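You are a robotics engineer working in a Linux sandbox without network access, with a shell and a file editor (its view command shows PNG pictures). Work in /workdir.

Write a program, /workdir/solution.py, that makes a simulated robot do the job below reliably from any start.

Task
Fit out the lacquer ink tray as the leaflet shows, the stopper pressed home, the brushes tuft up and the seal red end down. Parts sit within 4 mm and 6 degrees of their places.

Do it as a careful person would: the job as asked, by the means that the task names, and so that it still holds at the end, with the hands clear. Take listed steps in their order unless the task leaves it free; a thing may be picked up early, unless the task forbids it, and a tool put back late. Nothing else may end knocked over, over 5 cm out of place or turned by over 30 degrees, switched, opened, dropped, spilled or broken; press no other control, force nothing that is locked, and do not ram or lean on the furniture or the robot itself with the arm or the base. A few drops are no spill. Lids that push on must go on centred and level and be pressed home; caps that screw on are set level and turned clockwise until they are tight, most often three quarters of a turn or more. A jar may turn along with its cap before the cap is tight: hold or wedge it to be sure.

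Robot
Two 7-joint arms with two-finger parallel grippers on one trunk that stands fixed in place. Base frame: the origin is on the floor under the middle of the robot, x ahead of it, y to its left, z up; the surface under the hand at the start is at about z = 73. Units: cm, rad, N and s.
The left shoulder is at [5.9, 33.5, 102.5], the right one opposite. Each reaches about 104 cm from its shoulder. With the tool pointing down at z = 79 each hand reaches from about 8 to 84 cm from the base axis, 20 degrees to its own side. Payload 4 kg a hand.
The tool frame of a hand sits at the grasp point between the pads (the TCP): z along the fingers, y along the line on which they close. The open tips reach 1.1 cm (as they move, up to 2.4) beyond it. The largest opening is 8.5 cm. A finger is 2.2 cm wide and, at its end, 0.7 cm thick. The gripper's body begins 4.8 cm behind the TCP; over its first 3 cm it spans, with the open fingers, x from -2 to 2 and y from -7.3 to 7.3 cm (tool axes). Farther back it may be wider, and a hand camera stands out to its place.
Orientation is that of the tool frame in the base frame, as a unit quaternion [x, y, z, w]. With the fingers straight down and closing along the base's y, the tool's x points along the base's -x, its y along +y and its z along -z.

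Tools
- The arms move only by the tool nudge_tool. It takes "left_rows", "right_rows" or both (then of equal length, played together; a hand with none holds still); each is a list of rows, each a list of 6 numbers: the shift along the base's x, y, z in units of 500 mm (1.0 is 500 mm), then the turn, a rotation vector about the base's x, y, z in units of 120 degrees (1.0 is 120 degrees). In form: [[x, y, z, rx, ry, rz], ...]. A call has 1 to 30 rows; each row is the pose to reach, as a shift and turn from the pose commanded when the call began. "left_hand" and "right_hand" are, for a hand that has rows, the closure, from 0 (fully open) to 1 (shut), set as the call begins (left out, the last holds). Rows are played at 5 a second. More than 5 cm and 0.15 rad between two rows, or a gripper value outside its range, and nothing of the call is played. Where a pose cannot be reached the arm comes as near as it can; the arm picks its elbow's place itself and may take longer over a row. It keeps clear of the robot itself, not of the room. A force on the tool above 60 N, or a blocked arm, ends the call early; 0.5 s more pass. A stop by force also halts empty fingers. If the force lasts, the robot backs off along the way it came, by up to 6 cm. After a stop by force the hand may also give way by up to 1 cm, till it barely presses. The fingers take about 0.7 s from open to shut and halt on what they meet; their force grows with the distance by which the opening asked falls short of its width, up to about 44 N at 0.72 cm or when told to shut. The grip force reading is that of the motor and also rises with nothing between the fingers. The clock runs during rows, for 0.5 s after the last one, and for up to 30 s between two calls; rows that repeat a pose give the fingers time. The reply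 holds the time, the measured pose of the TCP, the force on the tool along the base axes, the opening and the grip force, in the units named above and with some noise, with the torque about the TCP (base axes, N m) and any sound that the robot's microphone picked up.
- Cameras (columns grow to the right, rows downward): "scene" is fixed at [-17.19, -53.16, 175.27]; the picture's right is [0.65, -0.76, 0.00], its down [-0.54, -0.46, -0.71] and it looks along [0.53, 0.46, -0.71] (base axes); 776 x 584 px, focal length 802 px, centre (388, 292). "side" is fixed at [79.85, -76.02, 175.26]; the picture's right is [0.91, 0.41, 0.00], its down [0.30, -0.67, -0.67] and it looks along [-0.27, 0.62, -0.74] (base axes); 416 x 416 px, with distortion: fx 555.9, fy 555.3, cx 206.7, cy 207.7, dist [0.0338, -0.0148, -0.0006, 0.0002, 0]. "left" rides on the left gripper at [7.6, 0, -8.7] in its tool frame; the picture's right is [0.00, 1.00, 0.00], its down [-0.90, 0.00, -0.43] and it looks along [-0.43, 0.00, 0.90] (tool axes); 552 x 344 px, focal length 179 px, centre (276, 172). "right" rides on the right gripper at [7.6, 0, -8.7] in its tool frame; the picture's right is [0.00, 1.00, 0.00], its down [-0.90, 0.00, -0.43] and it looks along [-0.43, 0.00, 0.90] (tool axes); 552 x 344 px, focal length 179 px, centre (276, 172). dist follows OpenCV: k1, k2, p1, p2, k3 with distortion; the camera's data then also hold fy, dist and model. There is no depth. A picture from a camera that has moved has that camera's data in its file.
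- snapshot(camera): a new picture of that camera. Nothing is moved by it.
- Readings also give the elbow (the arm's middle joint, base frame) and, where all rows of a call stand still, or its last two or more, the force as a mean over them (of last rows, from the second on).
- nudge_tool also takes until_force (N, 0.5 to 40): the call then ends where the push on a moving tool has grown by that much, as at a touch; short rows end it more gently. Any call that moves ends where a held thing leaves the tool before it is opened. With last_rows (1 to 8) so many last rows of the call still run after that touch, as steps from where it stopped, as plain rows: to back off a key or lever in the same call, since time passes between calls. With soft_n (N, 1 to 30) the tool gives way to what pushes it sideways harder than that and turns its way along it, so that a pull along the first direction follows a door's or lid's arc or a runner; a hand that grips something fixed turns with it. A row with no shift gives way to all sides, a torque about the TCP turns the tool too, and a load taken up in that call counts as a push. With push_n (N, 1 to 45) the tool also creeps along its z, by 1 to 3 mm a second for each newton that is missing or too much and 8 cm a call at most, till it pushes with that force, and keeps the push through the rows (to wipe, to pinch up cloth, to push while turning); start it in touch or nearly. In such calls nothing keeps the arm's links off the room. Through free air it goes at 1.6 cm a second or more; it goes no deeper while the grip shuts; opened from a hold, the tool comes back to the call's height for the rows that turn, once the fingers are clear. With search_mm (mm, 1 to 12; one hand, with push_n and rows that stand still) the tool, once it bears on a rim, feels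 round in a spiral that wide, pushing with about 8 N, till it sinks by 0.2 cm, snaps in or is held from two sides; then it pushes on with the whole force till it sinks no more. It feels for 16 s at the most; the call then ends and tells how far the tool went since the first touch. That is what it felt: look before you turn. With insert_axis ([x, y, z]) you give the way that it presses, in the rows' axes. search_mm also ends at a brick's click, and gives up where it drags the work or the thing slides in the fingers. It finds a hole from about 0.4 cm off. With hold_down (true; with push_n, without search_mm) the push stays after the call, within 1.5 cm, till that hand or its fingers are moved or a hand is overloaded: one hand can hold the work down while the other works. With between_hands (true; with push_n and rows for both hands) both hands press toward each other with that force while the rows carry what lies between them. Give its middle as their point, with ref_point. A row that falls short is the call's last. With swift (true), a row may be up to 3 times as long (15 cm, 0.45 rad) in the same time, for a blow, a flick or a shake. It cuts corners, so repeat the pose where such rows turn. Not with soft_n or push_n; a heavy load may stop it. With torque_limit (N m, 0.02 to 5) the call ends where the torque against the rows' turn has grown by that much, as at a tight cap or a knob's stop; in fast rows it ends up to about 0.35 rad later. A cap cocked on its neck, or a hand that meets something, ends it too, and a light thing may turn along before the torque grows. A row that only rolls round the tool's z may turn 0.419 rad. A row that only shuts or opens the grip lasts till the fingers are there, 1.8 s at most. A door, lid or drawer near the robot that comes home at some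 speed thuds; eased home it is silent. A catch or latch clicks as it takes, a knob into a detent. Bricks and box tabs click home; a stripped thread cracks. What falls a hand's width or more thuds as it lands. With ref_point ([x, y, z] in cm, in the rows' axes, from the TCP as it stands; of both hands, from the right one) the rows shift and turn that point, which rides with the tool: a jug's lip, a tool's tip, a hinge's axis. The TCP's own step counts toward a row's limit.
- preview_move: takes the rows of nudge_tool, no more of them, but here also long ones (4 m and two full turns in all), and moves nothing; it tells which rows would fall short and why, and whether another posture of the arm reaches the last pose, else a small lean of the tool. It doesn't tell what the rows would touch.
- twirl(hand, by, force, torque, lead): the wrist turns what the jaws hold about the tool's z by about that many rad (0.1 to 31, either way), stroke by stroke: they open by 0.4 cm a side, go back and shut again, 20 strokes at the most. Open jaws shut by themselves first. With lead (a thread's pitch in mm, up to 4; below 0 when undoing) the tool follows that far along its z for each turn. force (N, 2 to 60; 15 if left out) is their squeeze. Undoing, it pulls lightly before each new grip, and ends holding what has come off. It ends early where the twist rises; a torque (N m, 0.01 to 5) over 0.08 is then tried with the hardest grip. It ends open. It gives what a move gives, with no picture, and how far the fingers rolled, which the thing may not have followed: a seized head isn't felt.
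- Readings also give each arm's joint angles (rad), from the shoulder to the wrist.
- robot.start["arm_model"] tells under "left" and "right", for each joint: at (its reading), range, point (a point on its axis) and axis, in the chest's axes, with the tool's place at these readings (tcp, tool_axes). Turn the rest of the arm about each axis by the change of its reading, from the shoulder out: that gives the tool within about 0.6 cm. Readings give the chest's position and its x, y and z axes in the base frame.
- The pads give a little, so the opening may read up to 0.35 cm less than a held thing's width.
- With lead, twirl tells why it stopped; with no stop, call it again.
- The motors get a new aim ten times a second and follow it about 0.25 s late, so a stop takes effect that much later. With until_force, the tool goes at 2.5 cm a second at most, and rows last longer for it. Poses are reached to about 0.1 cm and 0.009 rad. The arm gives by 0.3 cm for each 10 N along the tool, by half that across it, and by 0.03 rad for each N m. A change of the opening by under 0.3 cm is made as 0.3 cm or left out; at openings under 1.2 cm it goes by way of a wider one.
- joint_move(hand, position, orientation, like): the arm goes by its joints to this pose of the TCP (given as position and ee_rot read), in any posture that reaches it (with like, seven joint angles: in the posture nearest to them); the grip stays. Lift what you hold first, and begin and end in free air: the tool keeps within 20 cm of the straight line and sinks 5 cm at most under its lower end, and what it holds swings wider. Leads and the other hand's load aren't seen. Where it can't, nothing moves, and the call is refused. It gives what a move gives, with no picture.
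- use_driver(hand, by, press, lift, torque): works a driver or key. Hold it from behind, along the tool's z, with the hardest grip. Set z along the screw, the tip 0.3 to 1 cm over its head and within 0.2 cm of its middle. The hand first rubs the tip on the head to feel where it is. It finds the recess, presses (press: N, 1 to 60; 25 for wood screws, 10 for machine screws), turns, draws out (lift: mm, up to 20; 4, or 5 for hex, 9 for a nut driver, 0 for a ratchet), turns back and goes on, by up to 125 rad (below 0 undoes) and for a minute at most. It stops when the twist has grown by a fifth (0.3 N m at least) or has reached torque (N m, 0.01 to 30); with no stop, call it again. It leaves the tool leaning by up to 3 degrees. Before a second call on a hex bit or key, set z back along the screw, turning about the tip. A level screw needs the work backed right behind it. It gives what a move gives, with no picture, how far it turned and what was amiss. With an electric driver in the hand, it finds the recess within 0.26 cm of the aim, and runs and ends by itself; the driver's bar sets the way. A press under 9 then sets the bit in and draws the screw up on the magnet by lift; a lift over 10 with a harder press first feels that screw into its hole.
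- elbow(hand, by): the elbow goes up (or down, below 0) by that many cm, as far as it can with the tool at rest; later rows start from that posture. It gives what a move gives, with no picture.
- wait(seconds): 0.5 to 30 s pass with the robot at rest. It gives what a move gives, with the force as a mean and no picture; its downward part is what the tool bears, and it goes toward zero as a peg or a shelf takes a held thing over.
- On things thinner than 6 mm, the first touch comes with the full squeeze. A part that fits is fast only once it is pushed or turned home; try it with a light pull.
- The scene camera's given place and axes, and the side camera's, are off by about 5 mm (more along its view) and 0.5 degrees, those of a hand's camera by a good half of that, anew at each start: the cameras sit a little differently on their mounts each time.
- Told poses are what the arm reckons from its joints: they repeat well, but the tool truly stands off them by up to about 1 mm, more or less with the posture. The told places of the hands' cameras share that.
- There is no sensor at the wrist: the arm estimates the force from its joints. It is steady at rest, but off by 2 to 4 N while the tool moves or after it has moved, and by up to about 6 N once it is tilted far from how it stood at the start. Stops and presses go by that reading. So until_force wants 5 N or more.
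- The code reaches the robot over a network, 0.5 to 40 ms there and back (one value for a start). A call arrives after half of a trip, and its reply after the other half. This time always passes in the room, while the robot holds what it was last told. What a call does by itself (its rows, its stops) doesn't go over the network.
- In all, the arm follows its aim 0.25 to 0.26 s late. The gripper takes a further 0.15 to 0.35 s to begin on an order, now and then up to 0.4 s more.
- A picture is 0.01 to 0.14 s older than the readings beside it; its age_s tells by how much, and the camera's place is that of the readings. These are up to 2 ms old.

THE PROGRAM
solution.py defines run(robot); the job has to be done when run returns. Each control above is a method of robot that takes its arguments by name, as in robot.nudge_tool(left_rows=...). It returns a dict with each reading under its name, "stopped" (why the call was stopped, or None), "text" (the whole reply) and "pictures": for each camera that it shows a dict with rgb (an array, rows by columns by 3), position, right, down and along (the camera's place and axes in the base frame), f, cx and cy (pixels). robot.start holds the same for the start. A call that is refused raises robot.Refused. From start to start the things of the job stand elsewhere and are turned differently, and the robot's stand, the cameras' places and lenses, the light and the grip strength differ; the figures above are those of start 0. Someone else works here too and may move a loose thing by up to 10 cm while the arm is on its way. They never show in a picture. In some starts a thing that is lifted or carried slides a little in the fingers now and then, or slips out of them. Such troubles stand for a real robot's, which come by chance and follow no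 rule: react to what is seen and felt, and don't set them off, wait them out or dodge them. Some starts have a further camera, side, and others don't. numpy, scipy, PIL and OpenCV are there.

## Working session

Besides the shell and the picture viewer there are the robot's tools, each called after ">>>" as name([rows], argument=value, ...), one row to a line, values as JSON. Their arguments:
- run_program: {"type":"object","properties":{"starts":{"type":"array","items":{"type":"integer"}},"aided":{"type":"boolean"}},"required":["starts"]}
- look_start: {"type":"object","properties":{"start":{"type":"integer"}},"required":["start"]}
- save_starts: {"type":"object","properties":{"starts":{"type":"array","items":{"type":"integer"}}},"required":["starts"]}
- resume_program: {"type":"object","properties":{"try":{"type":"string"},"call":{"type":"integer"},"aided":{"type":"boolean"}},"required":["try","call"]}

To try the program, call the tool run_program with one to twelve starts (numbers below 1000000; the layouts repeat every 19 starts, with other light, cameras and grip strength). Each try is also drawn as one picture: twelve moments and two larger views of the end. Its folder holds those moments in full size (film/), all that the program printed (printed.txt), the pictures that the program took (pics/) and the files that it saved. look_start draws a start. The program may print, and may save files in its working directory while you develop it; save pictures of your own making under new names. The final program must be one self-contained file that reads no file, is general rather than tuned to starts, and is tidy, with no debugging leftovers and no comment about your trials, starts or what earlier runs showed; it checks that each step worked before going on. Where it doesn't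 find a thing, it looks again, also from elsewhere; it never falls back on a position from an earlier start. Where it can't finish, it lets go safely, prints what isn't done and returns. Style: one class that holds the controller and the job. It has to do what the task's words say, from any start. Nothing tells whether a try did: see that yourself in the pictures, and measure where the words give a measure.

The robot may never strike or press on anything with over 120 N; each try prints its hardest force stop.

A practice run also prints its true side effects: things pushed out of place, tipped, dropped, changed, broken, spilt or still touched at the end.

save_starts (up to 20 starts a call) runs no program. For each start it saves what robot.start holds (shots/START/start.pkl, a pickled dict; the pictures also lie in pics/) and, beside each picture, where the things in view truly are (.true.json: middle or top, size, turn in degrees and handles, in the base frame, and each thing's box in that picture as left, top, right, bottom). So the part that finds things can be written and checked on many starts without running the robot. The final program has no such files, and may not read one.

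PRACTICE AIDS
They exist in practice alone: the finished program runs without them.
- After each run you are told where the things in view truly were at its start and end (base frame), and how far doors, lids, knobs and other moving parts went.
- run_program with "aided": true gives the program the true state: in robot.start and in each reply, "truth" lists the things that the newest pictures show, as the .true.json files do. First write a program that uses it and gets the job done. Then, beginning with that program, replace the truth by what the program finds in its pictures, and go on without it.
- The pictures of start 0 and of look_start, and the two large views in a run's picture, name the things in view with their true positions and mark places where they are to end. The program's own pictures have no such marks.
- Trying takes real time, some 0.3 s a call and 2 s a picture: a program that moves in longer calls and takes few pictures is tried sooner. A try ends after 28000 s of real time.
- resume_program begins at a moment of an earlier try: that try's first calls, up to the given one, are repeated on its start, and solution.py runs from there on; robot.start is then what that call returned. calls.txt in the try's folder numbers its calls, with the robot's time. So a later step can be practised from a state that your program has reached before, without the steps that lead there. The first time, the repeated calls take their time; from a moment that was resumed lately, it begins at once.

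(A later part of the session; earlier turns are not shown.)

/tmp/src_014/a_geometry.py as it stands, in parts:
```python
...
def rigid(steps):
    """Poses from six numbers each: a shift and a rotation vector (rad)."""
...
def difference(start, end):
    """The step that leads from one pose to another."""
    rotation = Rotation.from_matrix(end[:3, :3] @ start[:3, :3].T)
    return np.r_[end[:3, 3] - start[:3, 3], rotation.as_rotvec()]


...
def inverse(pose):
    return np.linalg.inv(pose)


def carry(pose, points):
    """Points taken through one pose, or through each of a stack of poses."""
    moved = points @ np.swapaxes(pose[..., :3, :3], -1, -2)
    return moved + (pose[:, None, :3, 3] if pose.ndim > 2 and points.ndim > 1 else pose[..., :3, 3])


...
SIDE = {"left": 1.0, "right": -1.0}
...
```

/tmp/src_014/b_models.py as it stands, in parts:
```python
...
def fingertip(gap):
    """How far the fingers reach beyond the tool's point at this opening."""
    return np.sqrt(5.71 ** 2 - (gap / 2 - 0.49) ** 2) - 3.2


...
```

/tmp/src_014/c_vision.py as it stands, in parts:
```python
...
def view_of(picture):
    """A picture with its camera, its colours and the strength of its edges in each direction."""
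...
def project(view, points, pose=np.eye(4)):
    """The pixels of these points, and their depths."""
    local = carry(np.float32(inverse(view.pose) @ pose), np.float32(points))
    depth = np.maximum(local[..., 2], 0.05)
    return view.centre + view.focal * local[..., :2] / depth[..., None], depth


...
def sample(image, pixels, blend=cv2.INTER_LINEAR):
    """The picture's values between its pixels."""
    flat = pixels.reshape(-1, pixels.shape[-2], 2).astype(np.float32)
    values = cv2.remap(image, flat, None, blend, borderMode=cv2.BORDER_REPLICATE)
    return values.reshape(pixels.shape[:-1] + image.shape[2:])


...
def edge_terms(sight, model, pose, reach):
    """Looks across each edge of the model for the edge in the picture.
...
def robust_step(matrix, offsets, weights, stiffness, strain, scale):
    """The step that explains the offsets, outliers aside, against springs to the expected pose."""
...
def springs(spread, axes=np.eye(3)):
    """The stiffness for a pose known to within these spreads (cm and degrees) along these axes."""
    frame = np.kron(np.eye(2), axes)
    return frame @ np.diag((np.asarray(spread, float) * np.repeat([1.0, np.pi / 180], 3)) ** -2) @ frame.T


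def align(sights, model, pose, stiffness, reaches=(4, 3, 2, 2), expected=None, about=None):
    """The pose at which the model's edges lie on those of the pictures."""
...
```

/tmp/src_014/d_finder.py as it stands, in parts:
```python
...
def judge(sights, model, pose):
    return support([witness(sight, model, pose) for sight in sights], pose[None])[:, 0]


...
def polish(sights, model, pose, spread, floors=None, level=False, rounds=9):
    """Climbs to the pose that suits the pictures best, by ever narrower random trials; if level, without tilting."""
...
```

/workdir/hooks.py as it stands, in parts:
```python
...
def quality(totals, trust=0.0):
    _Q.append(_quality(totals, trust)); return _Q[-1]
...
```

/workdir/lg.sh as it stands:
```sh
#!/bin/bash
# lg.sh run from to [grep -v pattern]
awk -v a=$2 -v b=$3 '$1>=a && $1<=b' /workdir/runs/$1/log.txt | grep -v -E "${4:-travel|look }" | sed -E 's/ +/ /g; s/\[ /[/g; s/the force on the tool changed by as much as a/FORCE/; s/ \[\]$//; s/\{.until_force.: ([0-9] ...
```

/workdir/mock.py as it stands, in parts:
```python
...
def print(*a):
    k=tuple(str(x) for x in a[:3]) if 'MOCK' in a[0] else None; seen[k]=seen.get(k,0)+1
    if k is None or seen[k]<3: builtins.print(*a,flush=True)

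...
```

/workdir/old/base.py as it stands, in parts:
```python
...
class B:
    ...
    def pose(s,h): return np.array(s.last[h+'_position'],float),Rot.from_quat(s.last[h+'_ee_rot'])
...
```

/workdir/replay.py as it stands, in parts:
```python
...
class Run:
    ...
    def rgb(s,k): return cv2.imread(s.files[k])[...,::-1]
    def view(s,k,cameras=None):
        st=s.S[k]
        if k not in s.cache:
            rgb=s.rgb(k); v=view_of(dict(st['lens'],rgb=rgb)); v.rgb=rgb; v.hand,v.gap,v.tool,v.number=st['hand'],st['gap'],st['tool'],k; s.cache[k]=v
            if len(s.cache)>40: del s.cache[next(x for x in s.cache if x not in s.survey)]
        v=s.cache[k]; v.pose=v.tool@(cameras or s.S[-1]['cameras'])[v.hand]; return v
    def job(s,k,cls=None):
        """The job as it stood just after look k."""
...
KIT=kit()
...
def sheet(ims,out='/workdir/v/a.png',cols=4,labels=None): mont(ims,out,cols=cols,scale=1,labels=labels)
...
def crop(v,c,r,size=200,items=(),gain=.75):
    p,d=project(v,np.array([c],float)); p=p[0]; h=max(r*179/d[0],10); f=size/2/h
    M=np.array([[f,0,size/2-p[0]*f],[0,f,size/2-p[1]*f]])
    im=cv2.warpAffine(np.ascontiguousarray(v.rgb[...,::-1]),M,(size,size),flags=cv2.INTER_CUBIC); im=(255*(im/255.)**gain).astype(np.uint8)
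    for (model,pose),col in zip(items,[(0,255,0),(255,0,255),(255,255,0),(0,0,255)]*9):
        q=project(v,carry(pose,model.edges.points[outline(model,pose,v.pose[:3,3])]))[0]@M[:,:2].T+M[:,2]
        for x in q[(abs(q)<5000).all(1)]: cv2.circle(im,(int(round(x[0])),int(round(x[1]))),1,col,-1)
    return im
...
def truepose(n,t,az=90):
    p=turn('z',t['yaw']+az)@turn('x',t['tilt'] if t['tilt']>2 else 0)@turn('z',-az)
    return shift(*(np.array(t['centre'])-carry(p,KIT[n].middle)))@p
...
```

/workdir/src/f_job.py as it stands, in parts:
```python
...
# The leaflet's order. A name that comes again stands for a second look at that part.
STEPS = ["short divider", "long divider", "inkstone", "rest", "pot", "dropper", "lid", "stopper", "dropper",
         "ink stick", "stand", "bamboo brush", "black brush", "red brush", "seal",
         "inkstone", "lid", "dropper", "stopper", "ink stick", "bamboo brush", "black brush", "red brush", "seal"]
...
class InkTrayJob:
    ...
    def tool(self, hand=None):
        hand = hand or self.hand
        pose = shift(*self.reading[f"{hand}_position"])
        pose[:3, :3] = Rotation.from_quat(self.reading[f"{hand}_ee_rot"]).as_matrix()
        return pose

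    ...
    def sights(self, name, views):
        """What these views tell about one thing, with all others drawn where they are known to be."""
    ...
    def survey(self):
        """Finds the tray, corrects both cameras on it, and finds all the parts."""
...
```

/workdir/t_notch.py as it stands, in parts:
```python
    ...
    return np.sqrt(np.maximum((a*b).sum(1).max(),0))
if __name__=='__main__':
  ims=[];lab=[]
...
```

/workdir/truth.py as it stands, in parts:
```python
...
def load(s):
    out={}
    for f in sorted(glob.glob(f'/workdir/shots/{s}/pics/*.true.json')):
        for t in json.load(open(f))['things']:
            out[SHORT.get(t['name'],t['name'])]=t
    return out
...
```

```bash
cd /workdir && grep -n "attempt seal" runs/014_start35/log.txt | head -3; t=$(grep "attempt seal" runs/014_start35/log.txt | head -1 | awk '{print $1}'); W=170 ./lg.sh 014_start35 $t $((t+130)) "travel|look |trim" | head -70
```

```text
820: 1061 === attempt seal
885: 1118 === attempt seal
926: 1166 === attempt seal
 1061 !! probes red brush 6
 1061 seat [0.79 0.79] [-0.07 -0.06 0.05] [-0.2 0.04 0.21] err [-0.06 -0.17 0.01] yaw 0.8 tilt 0.0/0
 1061 seated red brush True [0.67 0.74] misfit 0.47 err [0.18 -0.05 0.01] yaw 0.0 tilt 0.2/0
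 1061 === attempt seal
 1067 track seal True [0.59 0.69 0.59 0.69] err [-0.12 -0.05 0.06] yaw 42.2 tilt 90.0/90
 1067 resolve seal True err [-0.12 -0.05 0.06] yaw 42.2 tilt 90.0/90
 1075 track seal True [0.47 0.54 0.76 0.54] err [-0.15 0.39 0.4 ] yaw -43.8 tilt 91.2/90
 1075 resolve seal True err [-0.15 0.39 0.4 ] yaw -43.8 tilt 91.2/90
 1075 take seal right cost 2.0 lean 46 gap 3.2 grasp [1.45 0. 5.25] [-0.71 0. -0.71] err [-0.15 0.39 0.4 ] yaw -43.8 tilt 91.2/90
 1078 nudge r u8 [65.92 -36.79 75.64] F [2.2, -1.8, -0.1] gap 3.16 0.6
 1081 held 1.61 28.7 [2.9, -0.7, -3.3]
 1088 load [] [-0.07 0.05 -0.02] [0.04 -0.29 0.08] err [-0.1 0.32 -0.41] yaw 0.6 tilt 0.3/2
 1088 seat [0.5 0.61] [0.02 0.63 0. ] [-0. 0.01 0.03] err [-0.04 0.46 0.01] yaw 0.9 tilt 0.0/0
 1089 load [] [-0. 0.05 -0. ] [0.08 4.82 0.07] err [-0.14 0.17 -0.31] yaw 0.7 tilt 5.2/2
 1089 !! slid seal [-0. 0.05 -0. ] 4.8
 1089 seat [0.65 0.65] [-0.02 -0.08 0.01] [0.01 -0.06 0.81] err [-0.06 0.47 0.01] yaw 1.7 tilt 0.0/0
 1095 nudge r u6 [44.81 -4.15 83.11] F [-2.0, 2.1, 1.7] gap 1.61 28.9 the force on the tool changed by as much as w
 1095 sunk to [-0.04 -0.04 2.46]
 1095 load [] [0.01 0.03 -0.01] [0.04 -0.02 0.06] err [-0.11 0.25 0.12] yaw 0.4 tilt 0.1/3
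 1095 seat [0.64 0.62] [0.1 -0.03 0.01] [0. -0.06 -0.17] err [0.04 0.42 0.01] yaw 1.5 tilt 0.0/0
 1099 nudge r u6 [44.88 -4.17 83.12] F [-1.0, 2.6, 0.9] gap 1.61 28.9 the force on the tool changed by as much as w
 1099 sunk to [-0.06 -0. 2.83]
 1100 load [] [-0.06 0.04 -0.04] [0.07 -2.48 0.08] err [-0.06 0.29 0.03] yaw 0.4 tilt 2.5/3
 1100 !! slid seal [-0.06 0.04 -0.04] -2.5
 1100 seat [0.71 0.72] [0.01 0. 0.01] [0. -0.08 -0.18] err [0.06 0.4 0.01] yaw 1.3 tilt 0.0/0
 1102 nudge r u6 [45. -4.26 83.08] F [-1.8, 2.0, -0.4] gap 1.61 28.5 the force on the tool changed by as much as w
 1102 sunk to [0.02 -0.06 2.81]
 1103 load [] [0.01 0.03 -0.01] [0.05 3. 0.07] err [-0.04 0.24 0.06] yaw 0.2 tilt 2.2/1
 1103 !! slid seal [0.01 0.03 -0.01] 3.0
 1103 seat [0.65 0.63] [-0.03 -0.01 0.01] [-0.01 -0.01 0.22] err [0.02 0.41 0.01] yaw 1.5 tilt 0.0/0
 1107 nudge r u6 [44.89 -4.08 83.13] F [-0.4, 2.4, 0.5] gap 1.61 29.0 the force on the tool changed by as much as w
 1107 sunk to [-0.05 0.11 2.83]
 1107 load [] [-0. 0.03 0.01] [0.03 -6.49 0.05] err [-0.1 0.24 0.05] yaw 0.4 tilt 6.6/3
 1107 !! slid seal [-0. 0.03 0.01] -6.5
 1107 seat [0.65 0.67] [-0.05 -0.06 0.01] [0.01 -0.08 -0.15] err [-0.02 0.33 0.01] yaw 1.4 tilt 0.0/0
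 1110 nudge r u6 [44.96 -4.03 82.97] F [-2.6, 0.9, 0.9] gap 1.61 28.5 the force on the tool changed by as much as w
 1110 sunk to [0.11 0.06 2.79]
 1111 load [] [-0. 0.06 -0. ] [0.09 6.93 0.12] err [-0.06 0.23 -0. ] yaw 0.4 tilt 6.4/3
 1111 !! slid seal [-0. 0.06 -0. ] 6.9
 1111 seat [0.66 0.66] [0.08 -0.14 0. ] [0.01 -0. 0.79] err [0.06 0.28 0.01] yaw 2.2 tilt 0.0/0
 1115 nudge r u6 [44.88 -4.33 81.33] F [-1.1, 2.7, -0.7] gap 1.61 29.1 the force on the tool changed by as much as w
 1115 sunk to [-0.07 0.04 1.03]
 1118 !! probes seal 6
 1118 seat [0.64 0.62] [0.15 -0.09 0. ] [0.01 -0.01 0.89] err [0.11 0.29 0.01] yaw 3.1 tilt 0.0/0
 1118 seated seal False [0.75 0.81] misfit 2.66 err [-0.12 0.08 0.95] yaw 2.1 tilt 0.2/0
 1118 !! unseated seal
 1118 === attempt seal
 1124 track seal True [0.68 0.53 0.69 0.53] err [-0.11 0.01 0.54] yaw 1.4 tilt 0.3/0
 1124 resolve seal True err [-0.11 0.01 0.54] yaw 1.4 tilt 0.3/0
 1124 seat [0.68 0.69] [-0.05 0. -0.01] [0.01 -0.01 -0.41] err [0.06 0.25 0.01] yaw 2.7 tilt 0.0/0
 1124 seated seal False [0.51 0.68] misfit 1.63 err [-0.11 0.01 0.54] yaw 1.4 tilt 0.3/0
 1124 !! unseated seal
 1131 track seal True [0.81 0.82 0.82 0.82] err [-0.11 0.01 0.64] yaw 0.4 tilt 1.5/0
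 1131 resolve seal True err [-0.11 0.01 0.64] yaw 0.4 tilt 1.5/0
 1131 take seal right cost 2.1 lean 15 gap 3.2 grasp [-0.98 0. 5.62] [0.26 0. -0.97] err [-0.11 0.01 0.64] yaw 0.4 tilt 1.5/0
 1143 nudge r u8 [43.92 -5.83 81.69] F [-1.7, 1.5, 2.5] gap 3.19 0.0
 1146 held 1.61 28.7 [-1.2, 2.6, -0.2]
 1148 load [] [0.02 0.08 0.03] [-0.22 -0.59 0.08] err [-0.08 0.03 0.59] yaw 0.5 tilt 1.0/1
 1148 seat [0.73 0.73] [0.22 0.08 0.01] [0. -0.01 -2.25] err [0.29 -0.02 0.01] yaw 0.4 tilt 0.0/0
 1150 load [] [0.01 0.07 0.03] [-0.24 -0.54 0.08] err [-0.05 0.01 0.67] yaw -0.3 tilt 0.3/1
 1150 seat [0.7 0.72] [0.08 -0.04 0. ] [-0. -0.03 -0.07] err [0.37 -0.06 0.01] yaw 0.3 tilt 0.0/0
 1157 nudge r u6 [44.45 -5.82 83.75] F [-1.3, 1.1, 1.4] gap 1.61 28.8 the force on the tool changed by as much as w
 1157 sunk to [0.05 0.03 2.75]
 1158 load [] [-0.07 0.09 -0.04] [-0.25 -6.76 0.07] err [0.08 0.01 0.11] yaw -0.7 tilt 6.4/2
 1158 !! slid seal [-0.07 0.09 -0.04] -6.8
 1158 seat [0.69 0.69] [0.02 0.05 0. ] [-0.01 -0.06 -0.05] err [0.38 -0.02 0.01] yaw 0.3 tilt 0.0/0
 1163 nudge r u6 [44.45 -5.81 82.11] F [-1.1, -0.1, -0.9] gap 1.61 28.6 the force on the tool changed by as much as w
 1163 sunk to [-0.06 0.03 1.16]
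 1166 !! probes seal 2
 1166 seat [0.75 0.75] [-0.11 -0.07 0.02] [0. -0. 0.51] err [0.27 -0.03 0.01] yaw 0.8 tilt 0.0/0
```

```bash
cd /workdir && cat > t_tmp.py <<'EOF'
import pickle,glob
for d in sorted(glob.glob('runs/01[1-4]*')):
    try: S=pickle.load(open(d+'/states.pkl','rb'))
    except Exception: continue
    print(d[5:],[{k:(round(v,2) if isinstance(v,float) else v) for k,v in s['lens'].items() if k not in('position','right','down','along')} for s in S[:2]])
EOF
./py t_tmp.py | cut -c1-260; grep -h "cal " runs/014*/log.txt
```

```text
011_start19 [{'f': 179.0, 'cx': 276.0, 'cy': 172.0, 'age_s': 0.04}, {'f': 179.0, 'cx': 276.0, 'cy': 172.0, 'age_s': 0.05}]
011_start20 [{'f': 179.0, 'cx': 276.0, 'cy': 172.0, 'age_s': 0.04}, {'f': 179.0, 'cx': 276.0, 'cy': 172.0, 'age_s': 0.04}]
011_start21 [{'f': 179.0, 'cx': 276.0, 'cy': 172.0, 'age_s': 0.05}, {'f': 179.0, 'cx': 276.0, 'cy': 172.0, 'age_s': 0.03}]
011_start23 [{'f': 179.0, 'cx': 276.0, 'cy': 172.0, 'age_s': 0.04}, {'f': 179.0, 'cx': 276.0, 'cy': 172.0, 'age_s': 0.03}]
011_start26 [{'f': 179.0, 'cx': 276.0, 'cy': 172.0, 'age_s': 0.09}, {'f': 179.0, 'cx': 276.0, 'cy': 172.0, 'age_s': 0.1}]
011_start31 [{'f': 179.0, 'cx': 276.0, 'cy': 172.0, 'age_s': 0.05}, {'f': 179.0, 'cx': 276.0, 'cy': 172.0, 'age_s': 0.03}]
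013_start20 [{'f': 179.0, 'cx': 276.0, 'cy': 172.0, 'age_s': 0.04}, {'f': 179.0, 'cx': 276.0, 'cy': 172.0, 'age_s': 0.04}]
013_start23 [{'f': 179.0, 'cx': 276.0, 'cy': 172.0, 'age_s': 0.04}, {'f': 179.0, 'cx': 276.0, 'cy': 172.0, 'age_s': 0.04}]
013_start31 [{'f': 179.0, 'cx': 276.0, 'cy': 172.0, 'age_s': 0.04}, {'f': 179.0, 'cx': 276.0, 'cy': 172.0, 'age_s': 0.02}]
014_start24 [{'f': 179.0, 'cx': 276.0, 'cy': 172.0, 'age_s': 0.03}, {'f': 179.0, 'cx': 276.0, 'cy': 172.0, 'age_s': 0.04}]
014_start27 [{'f': 179.0, 'cx': 276.0, 'cy': 172.0, 'age_s': 0.02}, {'f': 179.0, 'cx': 276.0, 'cy': 172.0, 'age_s': 0.04}]
014_start29 [{'f': 179.0, 'cx': 276.0, 'cy': 172.0, 'age_s': 0.04}, {'f': 179.0, 'cx': 276.0, 'cy': 172.0, 'age_s': 0.03}]
014_start33 [{'f': 179.0, 'cx': 276.0, 'cy': 172.0, 'age_s': 0.02}, {'f': 179.0, 'cx': 276.0, 'cy': 172.0, 'age_s': 0.02}]
014_start35 [{'f': 179.0, 'cx': 276.0, 'cy': 172.0, 'age_s': 0.03}, {'f': 179.0, 'cx': 276.0, 'cy': 172.0, 'age_s': 0.03}]
014_start36 [{'f': 179.0, 'cx': 276.0, 'cy': 172.0, 'age_s': 0.11}, {'f': 179.0, 'cx': 276.0, 'cy': 172.0, 'age_s': 0.12}]
   24 cal left [-0.08 -0.09 -0.27 -0.17  0.05  0.  ] err [-0.03  0.01 -0.03] yaw 0.0 tilt 0.0/0
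   49 cal right [ 0.32 -0.19  0.48  0.06 -0.1  -0.27] err [-0.04 -0.06 -0.03] yaw -0.0 tilt 0.0/0
   30 cal left [ 0.4  -0.08  0.6  -0.08  0.07 -0.04] err [ 0.01 -0.11 -0.02] yaw 0.0 tilt 0.0/0
   64 cal right [ 0.21 -0.1  -0.31  0.26  0.1   0.03] err [ 0.    0.02 -0.02] yaw 0.1 tilt 0.0/0
   25 cal left [ 0.12 -0.2  -0.15  0.05  0.34  0.18] err [-0.02 -0.09 -0.03] yaw -0.1 tilt 0.0/0
   49 cal right [ 0.06  0.12  0.04  0.09 -0.3  -0.09] err [-0.02  0.07 -0.03] yaw 0.0 tilt 0.0/0
   32 cal left [ 0.42 -0.13  0.17 -0.01  0.03 -0.07] err [ 0.02  0.01 -0.02] yaw -0.1 tilt 0.0/0
   67 cal right [-0.49  0.01  0.11 -0.05 -0.09 -0.04] err [-0.01  0.   -0.02] yaw -0.1 tilt 0.0/0
   25 cal left [-0.11 -0.23 -0.22  0.14 -0.05  0.11] err [-0.03 -0.04 -0.02] yaw 0.3 tilt 0.0/0
   49 cal right [ 0.34 -0.3   0.09  0.01  0.04 -0.28] err [-0.   -0.13 -0.02] yaw 0.2 tilt 0.0/0
   26 cal left [-0.16  0.03  0.21  0.14  0.3  -0.05] err [ 0.03  0.04 -0.02] yaw -0.4 tilt 0.0/0
   59 cal right [ 0.05 -0.05 -0.2   0.04  0.15  0.01] err [ 0.09  0.03 -0.03] yaw -0.1 tilt 0.0/0
```

```bash
cd /workdir && cat > t_bundle.py <<'EOF'
from replay import *
def bundle(R,hand,every=2):
    ks=[k for k,s in enumerate(R.S) if s['hand']==hand and not s['held'] and k>R.survey[-1]][::every][:16]
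    cam=R.S[-1]['cameras'][hand]; data=[]
    for k in ks:
        j=R.job(k); T=R.S[k]['truth']; v=R.view(k)
        for n in ('tray','stand','inkstone','rest','pot','ink stick','lid'):
            if n in T and T[n]['tilt']<2 and n in j.poses and np.linalg.norm(carry(j.poses[n],KIT[n].middle)-T[n]['centre'])<1.2:
                p=truepose(n,T[n]); c=carry(inverse(v.pose),carry(p,KIT[n].middle))
                if c[2]>0 and np.linalg.norm(c)<26 and abs(c[0]/c[2])<1.3 and abs(c[1]/c[2])<.9:
                    s=j.sights(n,[v])[0]; data.append((SimpleNamespace(view=SimpleNamespace(**{a:getattr(v,a) for a in('pose','focal','centre','image','tool')}),cover=s.cover),KIT[n],p))
    M=np.eye(4)
    for reach in (4,3,2,2):
        A=[];b=[];w=[]
        for s,m,p in data:
            s.view.pose=s.view.tool@cam@M; t=edge_terms(s,m,p,reach)
            if not len(t): continue
            g=t[:,3:6]@s.view.pose[:3,:3]; q=carry(inverse(s.view.pose),t[:,:3])
            A.append(-np.c_[g,np.cross(q,g)]); b.append(t[:,6]); w.append(t[:,7])
        M=M@rigid(robust_step(np.vstack(A),np.concatenate(b),np.concatenate(w),springs([1]*6),np.zeros(6),reach/2))
    tip=np.array([0,0,2.]); shiftp=carry(cam@M@inverse(cam),tip)-tip
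    print(R.name,hand,len(data),difference(np.eye(4),M)*[1,1,1,57,57,57],'at tips',shiftp)
    return cam@M
if __name__=='__main__':
  for d in sorted(glob.glob('runs/'+sys.argv[1])):
    R=Run(os.path.basename(d))
    for h in SIDE: bundle(R,h)
EOF
time ./py t_bundle.py '014*'
```

```text
014_start24 left 28 [-0.04  0.02  0.03  0.11  0.11 -0.05] at tips [-0.01 -0.02  0.04]
014_start24 right 38 [ 0.05 -0.    0.   -0.02 -0.15 -0.  ] at tips [-0.    0.01  0.  ]
014_start27 left 18 [ 0.1  -0.16  0.04  0.   -0.2  -0.13] at tips [0.13 0.06 0.1 ]
014_start27 right 31 [-0.02  0.02 -0.01  0.02  0.03  0.12] at tips [-0.01 -0.02 -0.01]
014_start29 left 23 [-0.02  0.07  0.06  0.18  0.17  0.14] at tips [-0.06  0.01  0.05]
014_start29 right 29 [ 0.04  0.01 -0.02 -0.06 -0.08 -0.07] at tips [-0.01  0.03 -0.02]
014_start33 left 24 [ 0.02 -0.07  0.01 -0.15  0.02 -0.14] at tips [0.03 0.03 0.02]
014_start33 right 32 [-0.04  0.02  0.    0.03  0.1  -0.08] at tips [-0.01 -0.02 -0.  ]
014_start35 left 21 [ 0.03 -0.06  0.04 -0.26 -0.12  0.29] at tips [-0.01 -0.01  0.03]
014_start35 right 24 [ 0.09 -0.38  0.32 -0.49 -0.67 -0.12] at tips [ 0.12 -0.06  0.38]Traceback (most recent call last):
  File "/workdir/t_bundle.py", line 27, in <module>
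    for h in SIDE: bundle(R,h)
                   ~~~~~~^^^^^
  File "/workdir/t_bundle.py", line 20, in bundle
    M=M@rigid(robust_step(np.vstack(A),np.concatenate(b),np.concatenate(w),springs([1]*6),np.zeros(6),reach/2))
                          ~~~~~~~~~^^^
    return _nx.concatenate(arrs, 0, dtype=dtype, casting=casting)
           ~~~~~~~~~~~~~~~^^^^^^^^^^^^^^^^^^^^^^^^^^^^^^^^^^^^^^^
ValueError: need at least one array to concatenate

real	0m20.557s
user	0m19.985s
sys	0m0.260s
```

```bash
cd /workdir && cat > t_cal.py <<'EOF'
from replay import *
def setup(R,hand):
    ks=[k for k in range(R.survey[-1]+1) if R.S[k]['hand']==hand and R.S[k]['tag'] in('overlook','correct_camera')]
    j=R.job(ks[-1]); views=[R.view(k,R.S[ks[-1]]['cameras']) for k in ks]
    for v in views: v.features=None; v.layers={}
    return j,views,R.S[ks[-1]]['truth'],R.S[ks[-1]]['cameras'][hand]
if __name__=='__main__':
    R=Run(sys.argv[1]); hand=sys.argv[2]; j,views,T,cam=setup(R,hand)
    from t_bundle import bundle
    true=bundle(R,hand); j,views,T,cam=setup(R,hand); tray=KIT['tray']; P=truepose('tray',T['tray']); ims=[]
    for v in views: v.pose=v.tool@true
    for s in j.sights('tray',views):
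        seen=polish([s],tray,P,np.array([0.5,0.5,0.3,0.01,0.01,0.01])); a=align([s],tray,seen,springs([.5]*3+[1.]*3),(3,2,2)); b=align([s],tray,P,springs([.5]*3+[1.]*3),(3,2,2))
        print(s.view.number,*[difference(P,x)*[1,1,1,57,57,57] for x in (seen,a,b)],'%.2f'%quality(judge([s],tray,a)))
        ims.append(crop(s.view,carry(P,tray.middle),13,520,[(tray,P)]))
    sheet(ims[-6:],cols=3)
EOF
./py t_cal.py 014_start35 right
```

```text
014_start35 right 24 [ 0.09 -0.38  0.32 -0.49 -0.67 -0.12] at tips [ 0.12 -0.06  0.38]
10 [ 0.1  -0.25 -0.25 -1.08 -0.39 -0.05] [ 0.11 -0.2  -0.31 -0.55 -0.27  0.04] [ 0.09 -0.01 -0.15  1.94  0.25  0.33] 0.56
11 [ 0.06  0.08 -1.12 -0.82 -0.04 -0.87] [ 0.06  0.07 -1.24 -2.12  0.11 -0.18] [-0.01 -0.34  0.04  1.   -0.04  0.08] 0.35
12 [ 0.19 -0.2  -0.24 -0.66 -0.13 -0.22] [ 0.22 -0.21 -0.17 -0.04 -0.63 -0.12] [ 0.22 -0.2  -0.2   0.18 -0.49 -0.08] 0.69
13 [ 0.17 -0.37 -0.12 -0.77 -0.58 -0.23] [ 0.14 -0.34 -0.05 -0.53 -0.06  0.13] [ 0.14 -0.31 -0.09 -0.45 -0.13  0.13] 0.71
14 [ 0.05 -0.08  0.17 -0.66 -0.37  0.01] [ 0.04 -0.07  0.15 -0.73 -0.5  -0.07] [ 0.04 -0.07  0.15 -0.69 -0.49 -0.07] 0.77
15 [ 0.07 -0.12  0.12 -0.79 -0.59 -0.61] [ 0.06 -0.1   0.13 -0.93 -0.57 -0.63] [ 0.06 -0.1   0.13 -0.9  -0.57 -0.62] 0.72
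16 [ 0.   -0.05  0.1  -0.5   0.57 -0.13] [ 0.   -0.03  0.12 -0.56  0.79 -0.15] [ 0.   -0.03  0.12 -0.53  0.76 -0.16] 0.78
17 [-0.13  0.06  0.09  0.48  0.54 -0.2 ] [-0.11  0.06  0.08  0.72  0.6  -0.2 ] [-0.11  0.06  0.08  0.69  0.59 -0.21] 0.75
```

View /workdir/v/a.png

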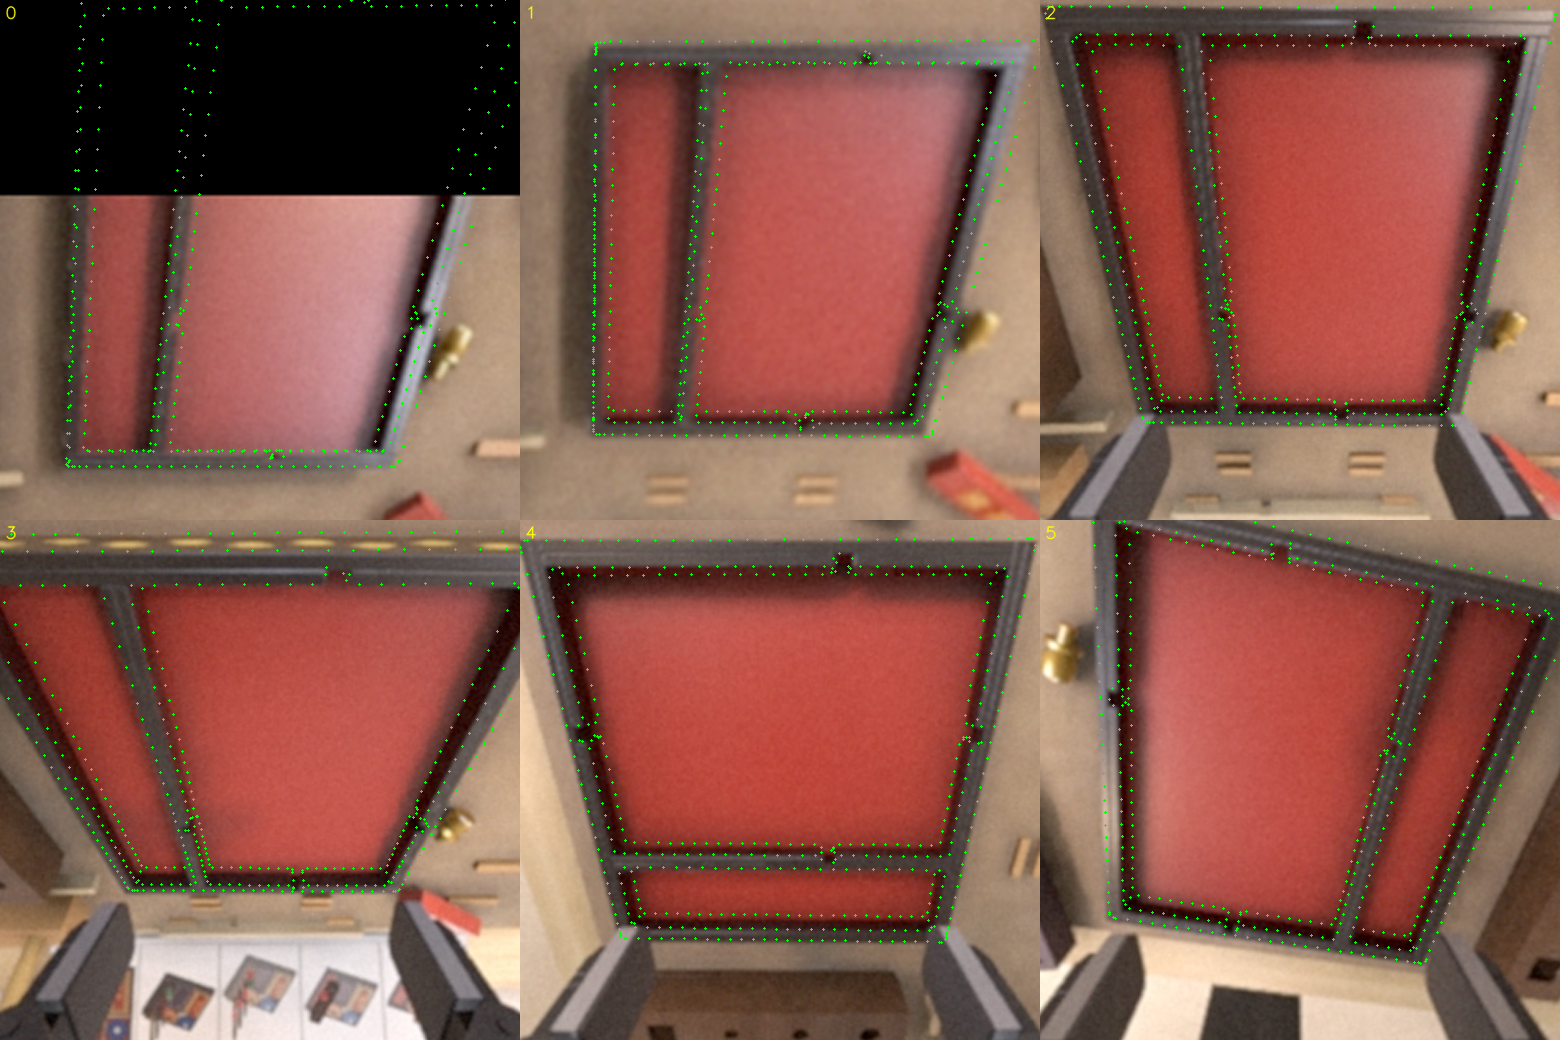

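```bash
cd /workdir && cat > t_fing.py <<'EOF'
from replay import *
ims=[];lab=[]
def fing(R,hand,cam,tag):
    k=[k for k,s in enumerate(R.S) if s['hand']==hand and s['tag']=='correct_camera'][0]
    v=R.view(k); v.pose=v.tool@cam; s=40
    row=[]
    for sg in (-1,1):
        ys=sg*4.6+np.arange(-1.2,1.2,1/s); zs=np.arange(2.2,-3.2,-1/s)
        g=np.stack(np.broadcast_arrays(1.1,ys[None],zs[:,None]),-1)
        im=sample(np.ascontiguousarray(v.rgb[...,::-1]),project(v,g,v.tool)[0],cv2.INTER_CUBIC); im=(255*(im/255.)**.6).astype(np.uint8)
        tip=fingertip(v.gap)
        for y in (v.gap/2,v.gap/2+.7):
            c=int(round((sg*y-ys[0])*s)); im[::6,c]=(0,255,0)
        for z in (tip,tip-.4,tip-3.75): im[int(round((2.2-z)*s)),::6]=(0,255,0)
        row.append(im)
    ims.append(np.hstack(row)); lab.append(R.name[9:]+hand[0]+tag)
for d in sorted(glob.glob('runs/014*'))+sorted(glob.glob('runs/013*')):
    R=Run(os.path.basename(d))
    for h in SIDE:
        fing(R,h,R.S[-1]['cameras'][h],'')
        if R.name=='014_start35' and h=='right':
            fing(R,h,R.S[-1]['cameras'][h]@rigid(np.array([0.09,-0.38,0.32,-0.49/57,-0.67/57,-0.12/57])),' bun'); fing(R,h,R.S[0]['cameras'][h],' raw')
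sheet(ims,cols=7,labels=lab)
EOF
./py t_fing.py
```

```text
(no output)
```

View /workdir/v/a.png

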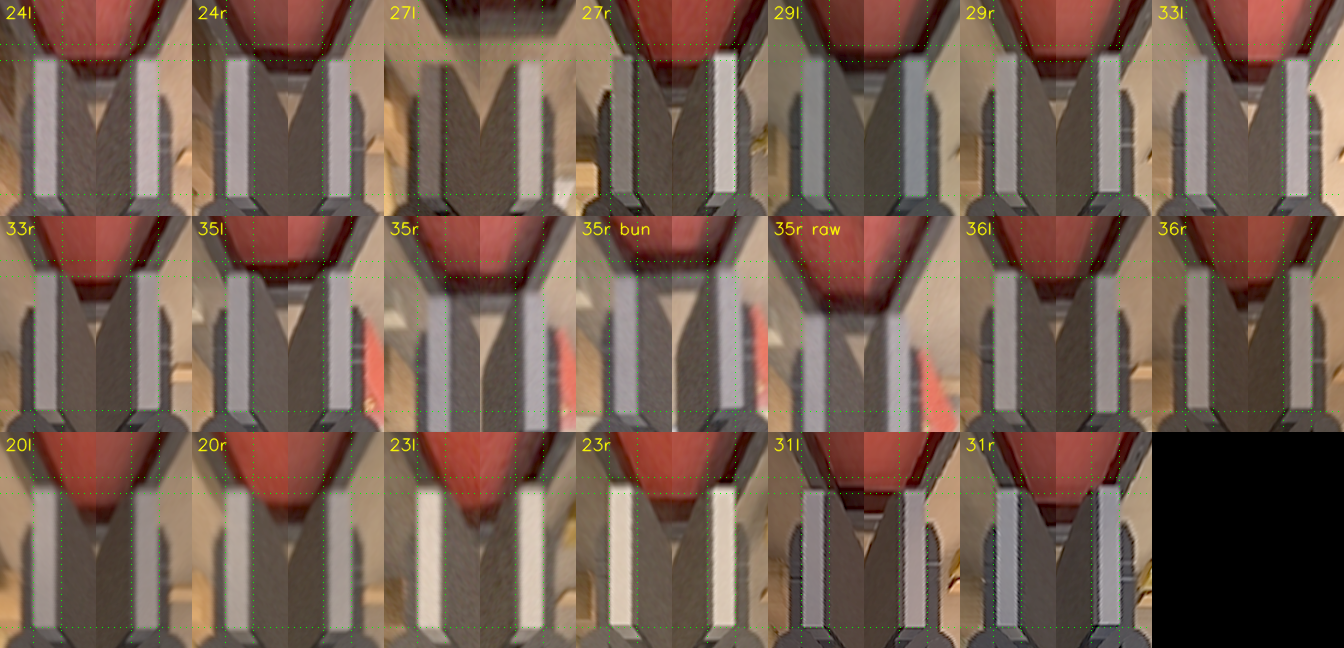

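```bash
cd /workdir && cat > t_tmp.py <<'EOF'
from t_bundle import *
out={}
for d in sorted(glob.glob('runs/01[134]*')):
    R=Run(os.path.basename(d))
    for h in SIDE:
        try: out[R.name,h]=bundle(R,h)
        except Exception as e: print(R.name,h,'none')
pickle.dump(out,open('mounts.pkl','wb'))
EOF
./py t_tmp.py | cut -c1-120
cat > t_fing2.py <<'EOF'
from replay import *
M=pickle.load(open('mounts.pkl','rb')); ims=[]; res=[]
for (name,h),cam in M.items():
    R=Run(name); ks=[k for k in range(R.survey[-1]+1) if R.S[k]['hand']==h and R.S[k]['tag'] in('overlook','correct_camera')]
    rgb=np.mean([R.rgb(k) for k in ks],0).astype(np.uint8); v=view_of(dict(R.S[ks[0]]['lens'],rgb=rgb)); v.pose=cam; gap=np.mean([R.S[k]['gap'] for k in ks]); row=[]
    for sg in (-1,1):
        ys=np.arange(3.9,5.4,.01); zs=np.arange(-3.2,1.6,.01)
        g=np.stack(np.broadcast_arrays(1.1,sg*ys[None],zs[:,None]),-1); im=sample(v.image,project(v,g)[0],cv2.INTER_CUBIC)
        py=np.linalg.norm(np.gradient(cv2.GaussianBlur(im,(0,0),2)[(zs>-2.3)&(zs<.4)].mean(0),axis=0),axis=1); pz=np.linalg.norm(np.gradient(cv2.GaussianBlur(im,(0,0),2)[:,(ys>4.5)&(ys<4.85)].mean(1),axis=0),axis=1)
        pk=lambda p,x,a,b: x[(x>a)&(x<b)][p[(x>a)&(x<b)].argmax()]
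        row+=[pk(py,ys,4.15,4.6),pk(py,ys,4.7,5.15),pk(pz,zs,.3,1.2),pk(pz,zs,-3.1,-2.3)]
    res.append(row); print(name[4:],h[0],'%.2f'%gap,np.array(row))
    if len(ims)<6: ims.append(np.ascontiguousarray(rgb[...,::-1]))
print(np.median(res,0),np.std(res,0),fingertip(8.52)); sheet(ims,cols=3)
EOF
./py t_fing2.py
```

```text
011_start19 left 17 [-0.09 -0.06  0.02 -0.18  0.   -0.17] at tips [ 0.01 -0.09  0.02]
011_start19 right 7 [-0.03  0.    0.03  0.11  0.07 -0.16] at tips [ 0.01 -0.01  0.04]
011_start20 left 14 [ 0.06 -0.07  0.15  0.34  0.04 -0.07] at tips [0.06 0.07 0.21]
011_start20 right 37 [-0.   -0.09 -0.02 -0.11  0.22 -0.05] at tips [0.07 0.05 0.01]
011_start21 left 19 [-0.11 -0.05 -0.01 -0.1   0.3  -0.35] at tips [ 0.04 -0.03 -0.01]
011_start21 right 28 [-0.05 -0.05  0.05 -0.2   0.05  0.  ] at tips [-0.01 -0.04  0.04]
011_start23 left 4 [-0.29 -0.13  0.16 -0.26  0.81  0.17] at tips [ 0.   -0.11  0.17]
011_start23 right 28 [-0.02 -0.02 -0.   -0.05 -0.02  0.12] at tips [ 0.01 -0.03 -0.  ]
011_start26 left 19 [ 0.06 -0.03 -0.02 -0.12 -0.13 -0.6 ] at tips [ 0.01  0.06 -0.02]
011_start26 right 21 [-0.06  0.01  0.01  0.    0.09  0.17] at tips [-0.01 -0.04  0.01]
011_start31 left 18 [ 0.04 -0.05  0.01 -0.16 -0.1  -0.01] at tips [0.01 0.02 0.01]
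011_start31 right 21 [-0.   -0.01  0.07 -0.04 -0.06  0.23] at tips [-0.02 -0.03  0.06]
013_start20 left 44 [ 0.03 -0.02  0.05  0.02 -0.09 -0.14] at tips [0.   0.02 0.05]
013_start20 right 48 [-0.03 -0.09 -0.04 -0.22  0.22 -0.18] at tips [ 0.06  0.03 -0.03]
013_start23 left 19 [ 0.04 -0.17  0.12 -0.55 -0.16  0.03] at tips [-0.    0.    0.11]
013_start23 right 30 [-0.03  0.02  0.02  0.08  0.07 -0.09] at tips [-0.01 -0.01  0.02]
013_start31 left 31 [ 0.11 -0.03  0.   -0.08 -0.29  0.1 ] at tips [0.01 0.04 0.01]
013_start31 right 38 [-0.03  0.03 -0.02  0.05 -0.05  0.29] at tips [-0.   -0.05 -0.03]
014_start24 left 28 [-0.04  0.02  0.03  0.11  0.11 -0.05] at tips [-0.01 -0.02  0.04]
014_start24 right 38 [ 0.05 -0.    0.   -0.02 -0.15 -0.  ] at tips [-0.    0.01  0.  ]
014_start27 left 18 [ 0.1  -0.16  0.04  0.   -0.2  -0.13] at tips [0.13 0.06 0.1 ]
014_start27 right 31 [-0.02  0.02 -0.01  0.02  0.03  0.12] at tips [-0.01 -0.02 -0.01]
014_start29 left 23 [-0.02  0.07  0.06  0.18  0.17  0.14] at tips [-0.06  0.01  0.05]
014_start29 right 29 [ 0.04  0.01 -0.02 -0.06 -0.08 -0.07] at tips [-0.01  0.03 -0.02]
014_start33 left 24 [ 0.02 -0.07  0.01 -0.15  0.02 -0.14] at tips [0.03 0.03 0.02]
014_start33 right 32 [-0.04  0.02  0.    0.03  0.1  -0.08] at tips [-0.01 -0.02 -0.  ]
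014_start35 left 21 [ 0.03 -0.06  0.04 -0.26 -0.12  0.29] at tips [-0.01 -0.01  0.03]
014_start35 right 24 [ 0.09 -0.38  0.32 -0.49 -0.67 -0.12] at tips [ 0.12 -0.06  0.38]
014_start36 left none
014_start36 right 30 [-0.12  0.07 -0.    0.07  0.09 -0.11] at tips [-0.05 -0.1  -0.02]
start19 l 8.52 [ 4.51  5.04  0.77 -2.64  4.35  5.15  0.74 -2.63]
start19 r 8.52 [ 4.42  4.93  0.83 -2.61  4.42  4.94  0.99 -2.6 ]
start20 l 8.53 [ 4.39  4.94  0.67 -2.67  4.37  5.15  0.66 -2.68]
start20 r 8.53 [ 4.41  4.98  0.9  -2.67  4.53  5.1   1.   -2.67]
start21 l 8.53 [ 4.47  5.01  0.83 -2.58  4.41  4.95  0.82 -2.59]
start21 r 8.53 [ 4.43  4.98  0.87 -2.6   4.37  4.92  0.91 -2.6 ]
start23 l 8.53 [ 4.59  5.14  1.09 -2.8   4.25  5.1   1.1  -2.55]
start23 r 8.53 [ 4.46  4.99  0.95 -2.62  4.39  4.93  0.85 -2.64]
start26 l 8.53 [ 4.36  5.15  0.66 -2.69  4.48  5.03  0.75 -2.6 ]
start26 r 8.53 [ 4.4   4.94  0.95 -2.68  4.38  4.91  0.78 -2.7 ]
start31 l 8.53 [ 4.43  4.95  0.8  -2.62  4.44  4.96  0.77 -2.62]
start31 r 8.53 [ 4.44  4.95  0.82 -2.58  4.41  4.92  0.86 -2.59]
start20 l 8.53 [ 4.41  4.96  0.71 -2.64  4.41  4.97  0.71 -2.64]
start20 r 8.53 [ 4.42  4.99  0.84 -2.72  4.51  5.07  0.84 -2.72]
start23 l 8.53 [ 4.42  4.98  1.   -2.53  4.43  4.99  0.98 -2.53]
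start23 r 8.53 [ 4.43  4.97  0.86 -2.61  4.4   4.93  0.87 -2.62]
start31 l 8.53 [ 4.39  4.91  0.79 -2.64  4.47  4.98  0.75 -2.64]
start31 r 8.53 [ 4.43  4.95  0.76 -2.64  4.41  4.92  0.83 -2.66]
start24 l 8.51 [ 4.41  4.95  0.65 -2.69  4.39  4.92  0.79 -2.7 ]
start24 r 8.51 [ 4.4   4.93  0.77 -2.72  4.43  4.96  0.83 -2.7 ]
start27 l 8.50 [ 4.43  4.99  0.87 -2.54  4.54  5.1   0.92 -2.54]
start27 r 8.50 [ 4.42  4.95  0.94 -2.61  4.43  4.95  1.1  -2.63]
start29 l 8.53 [ 4.37  4.91  0.72 -2.69  4.37  4.91  0.63 -2.75]
start29 r 8.53 [ 4.36  4.89  0.79 -2.63  4.5   5.02  0.94 -2.6 ]
start33 l 8.51 [ 4.44  4.97  0.8  -2.61  4.42  4.95  0.77 -2.62]
start33 r 8.51 [ 4.42  4.95  0.9  -2.65  4.42  4.95  0.75 -2.63]
start35 l 8.53 [ 4.42  4.95  0.78 -2.6   4.41  4.94  0.84 -2.61]
start35 r 8.53 [ 4.3   5.15  0.76 -2.75  4.59  5.15  0.97 -2.58]
start36 r 8.53 [ 4.46  4.99  0.83 -2.66  4.33  4.86  0.86 -2.66]
[ 4.42  4.96  0.82 -2.64  4.41  4.95  0.84 -2.63] [0.05 0.06 0.1  0.06 0.07 0.08 0.12 0.05] 1.0884962399423888
```

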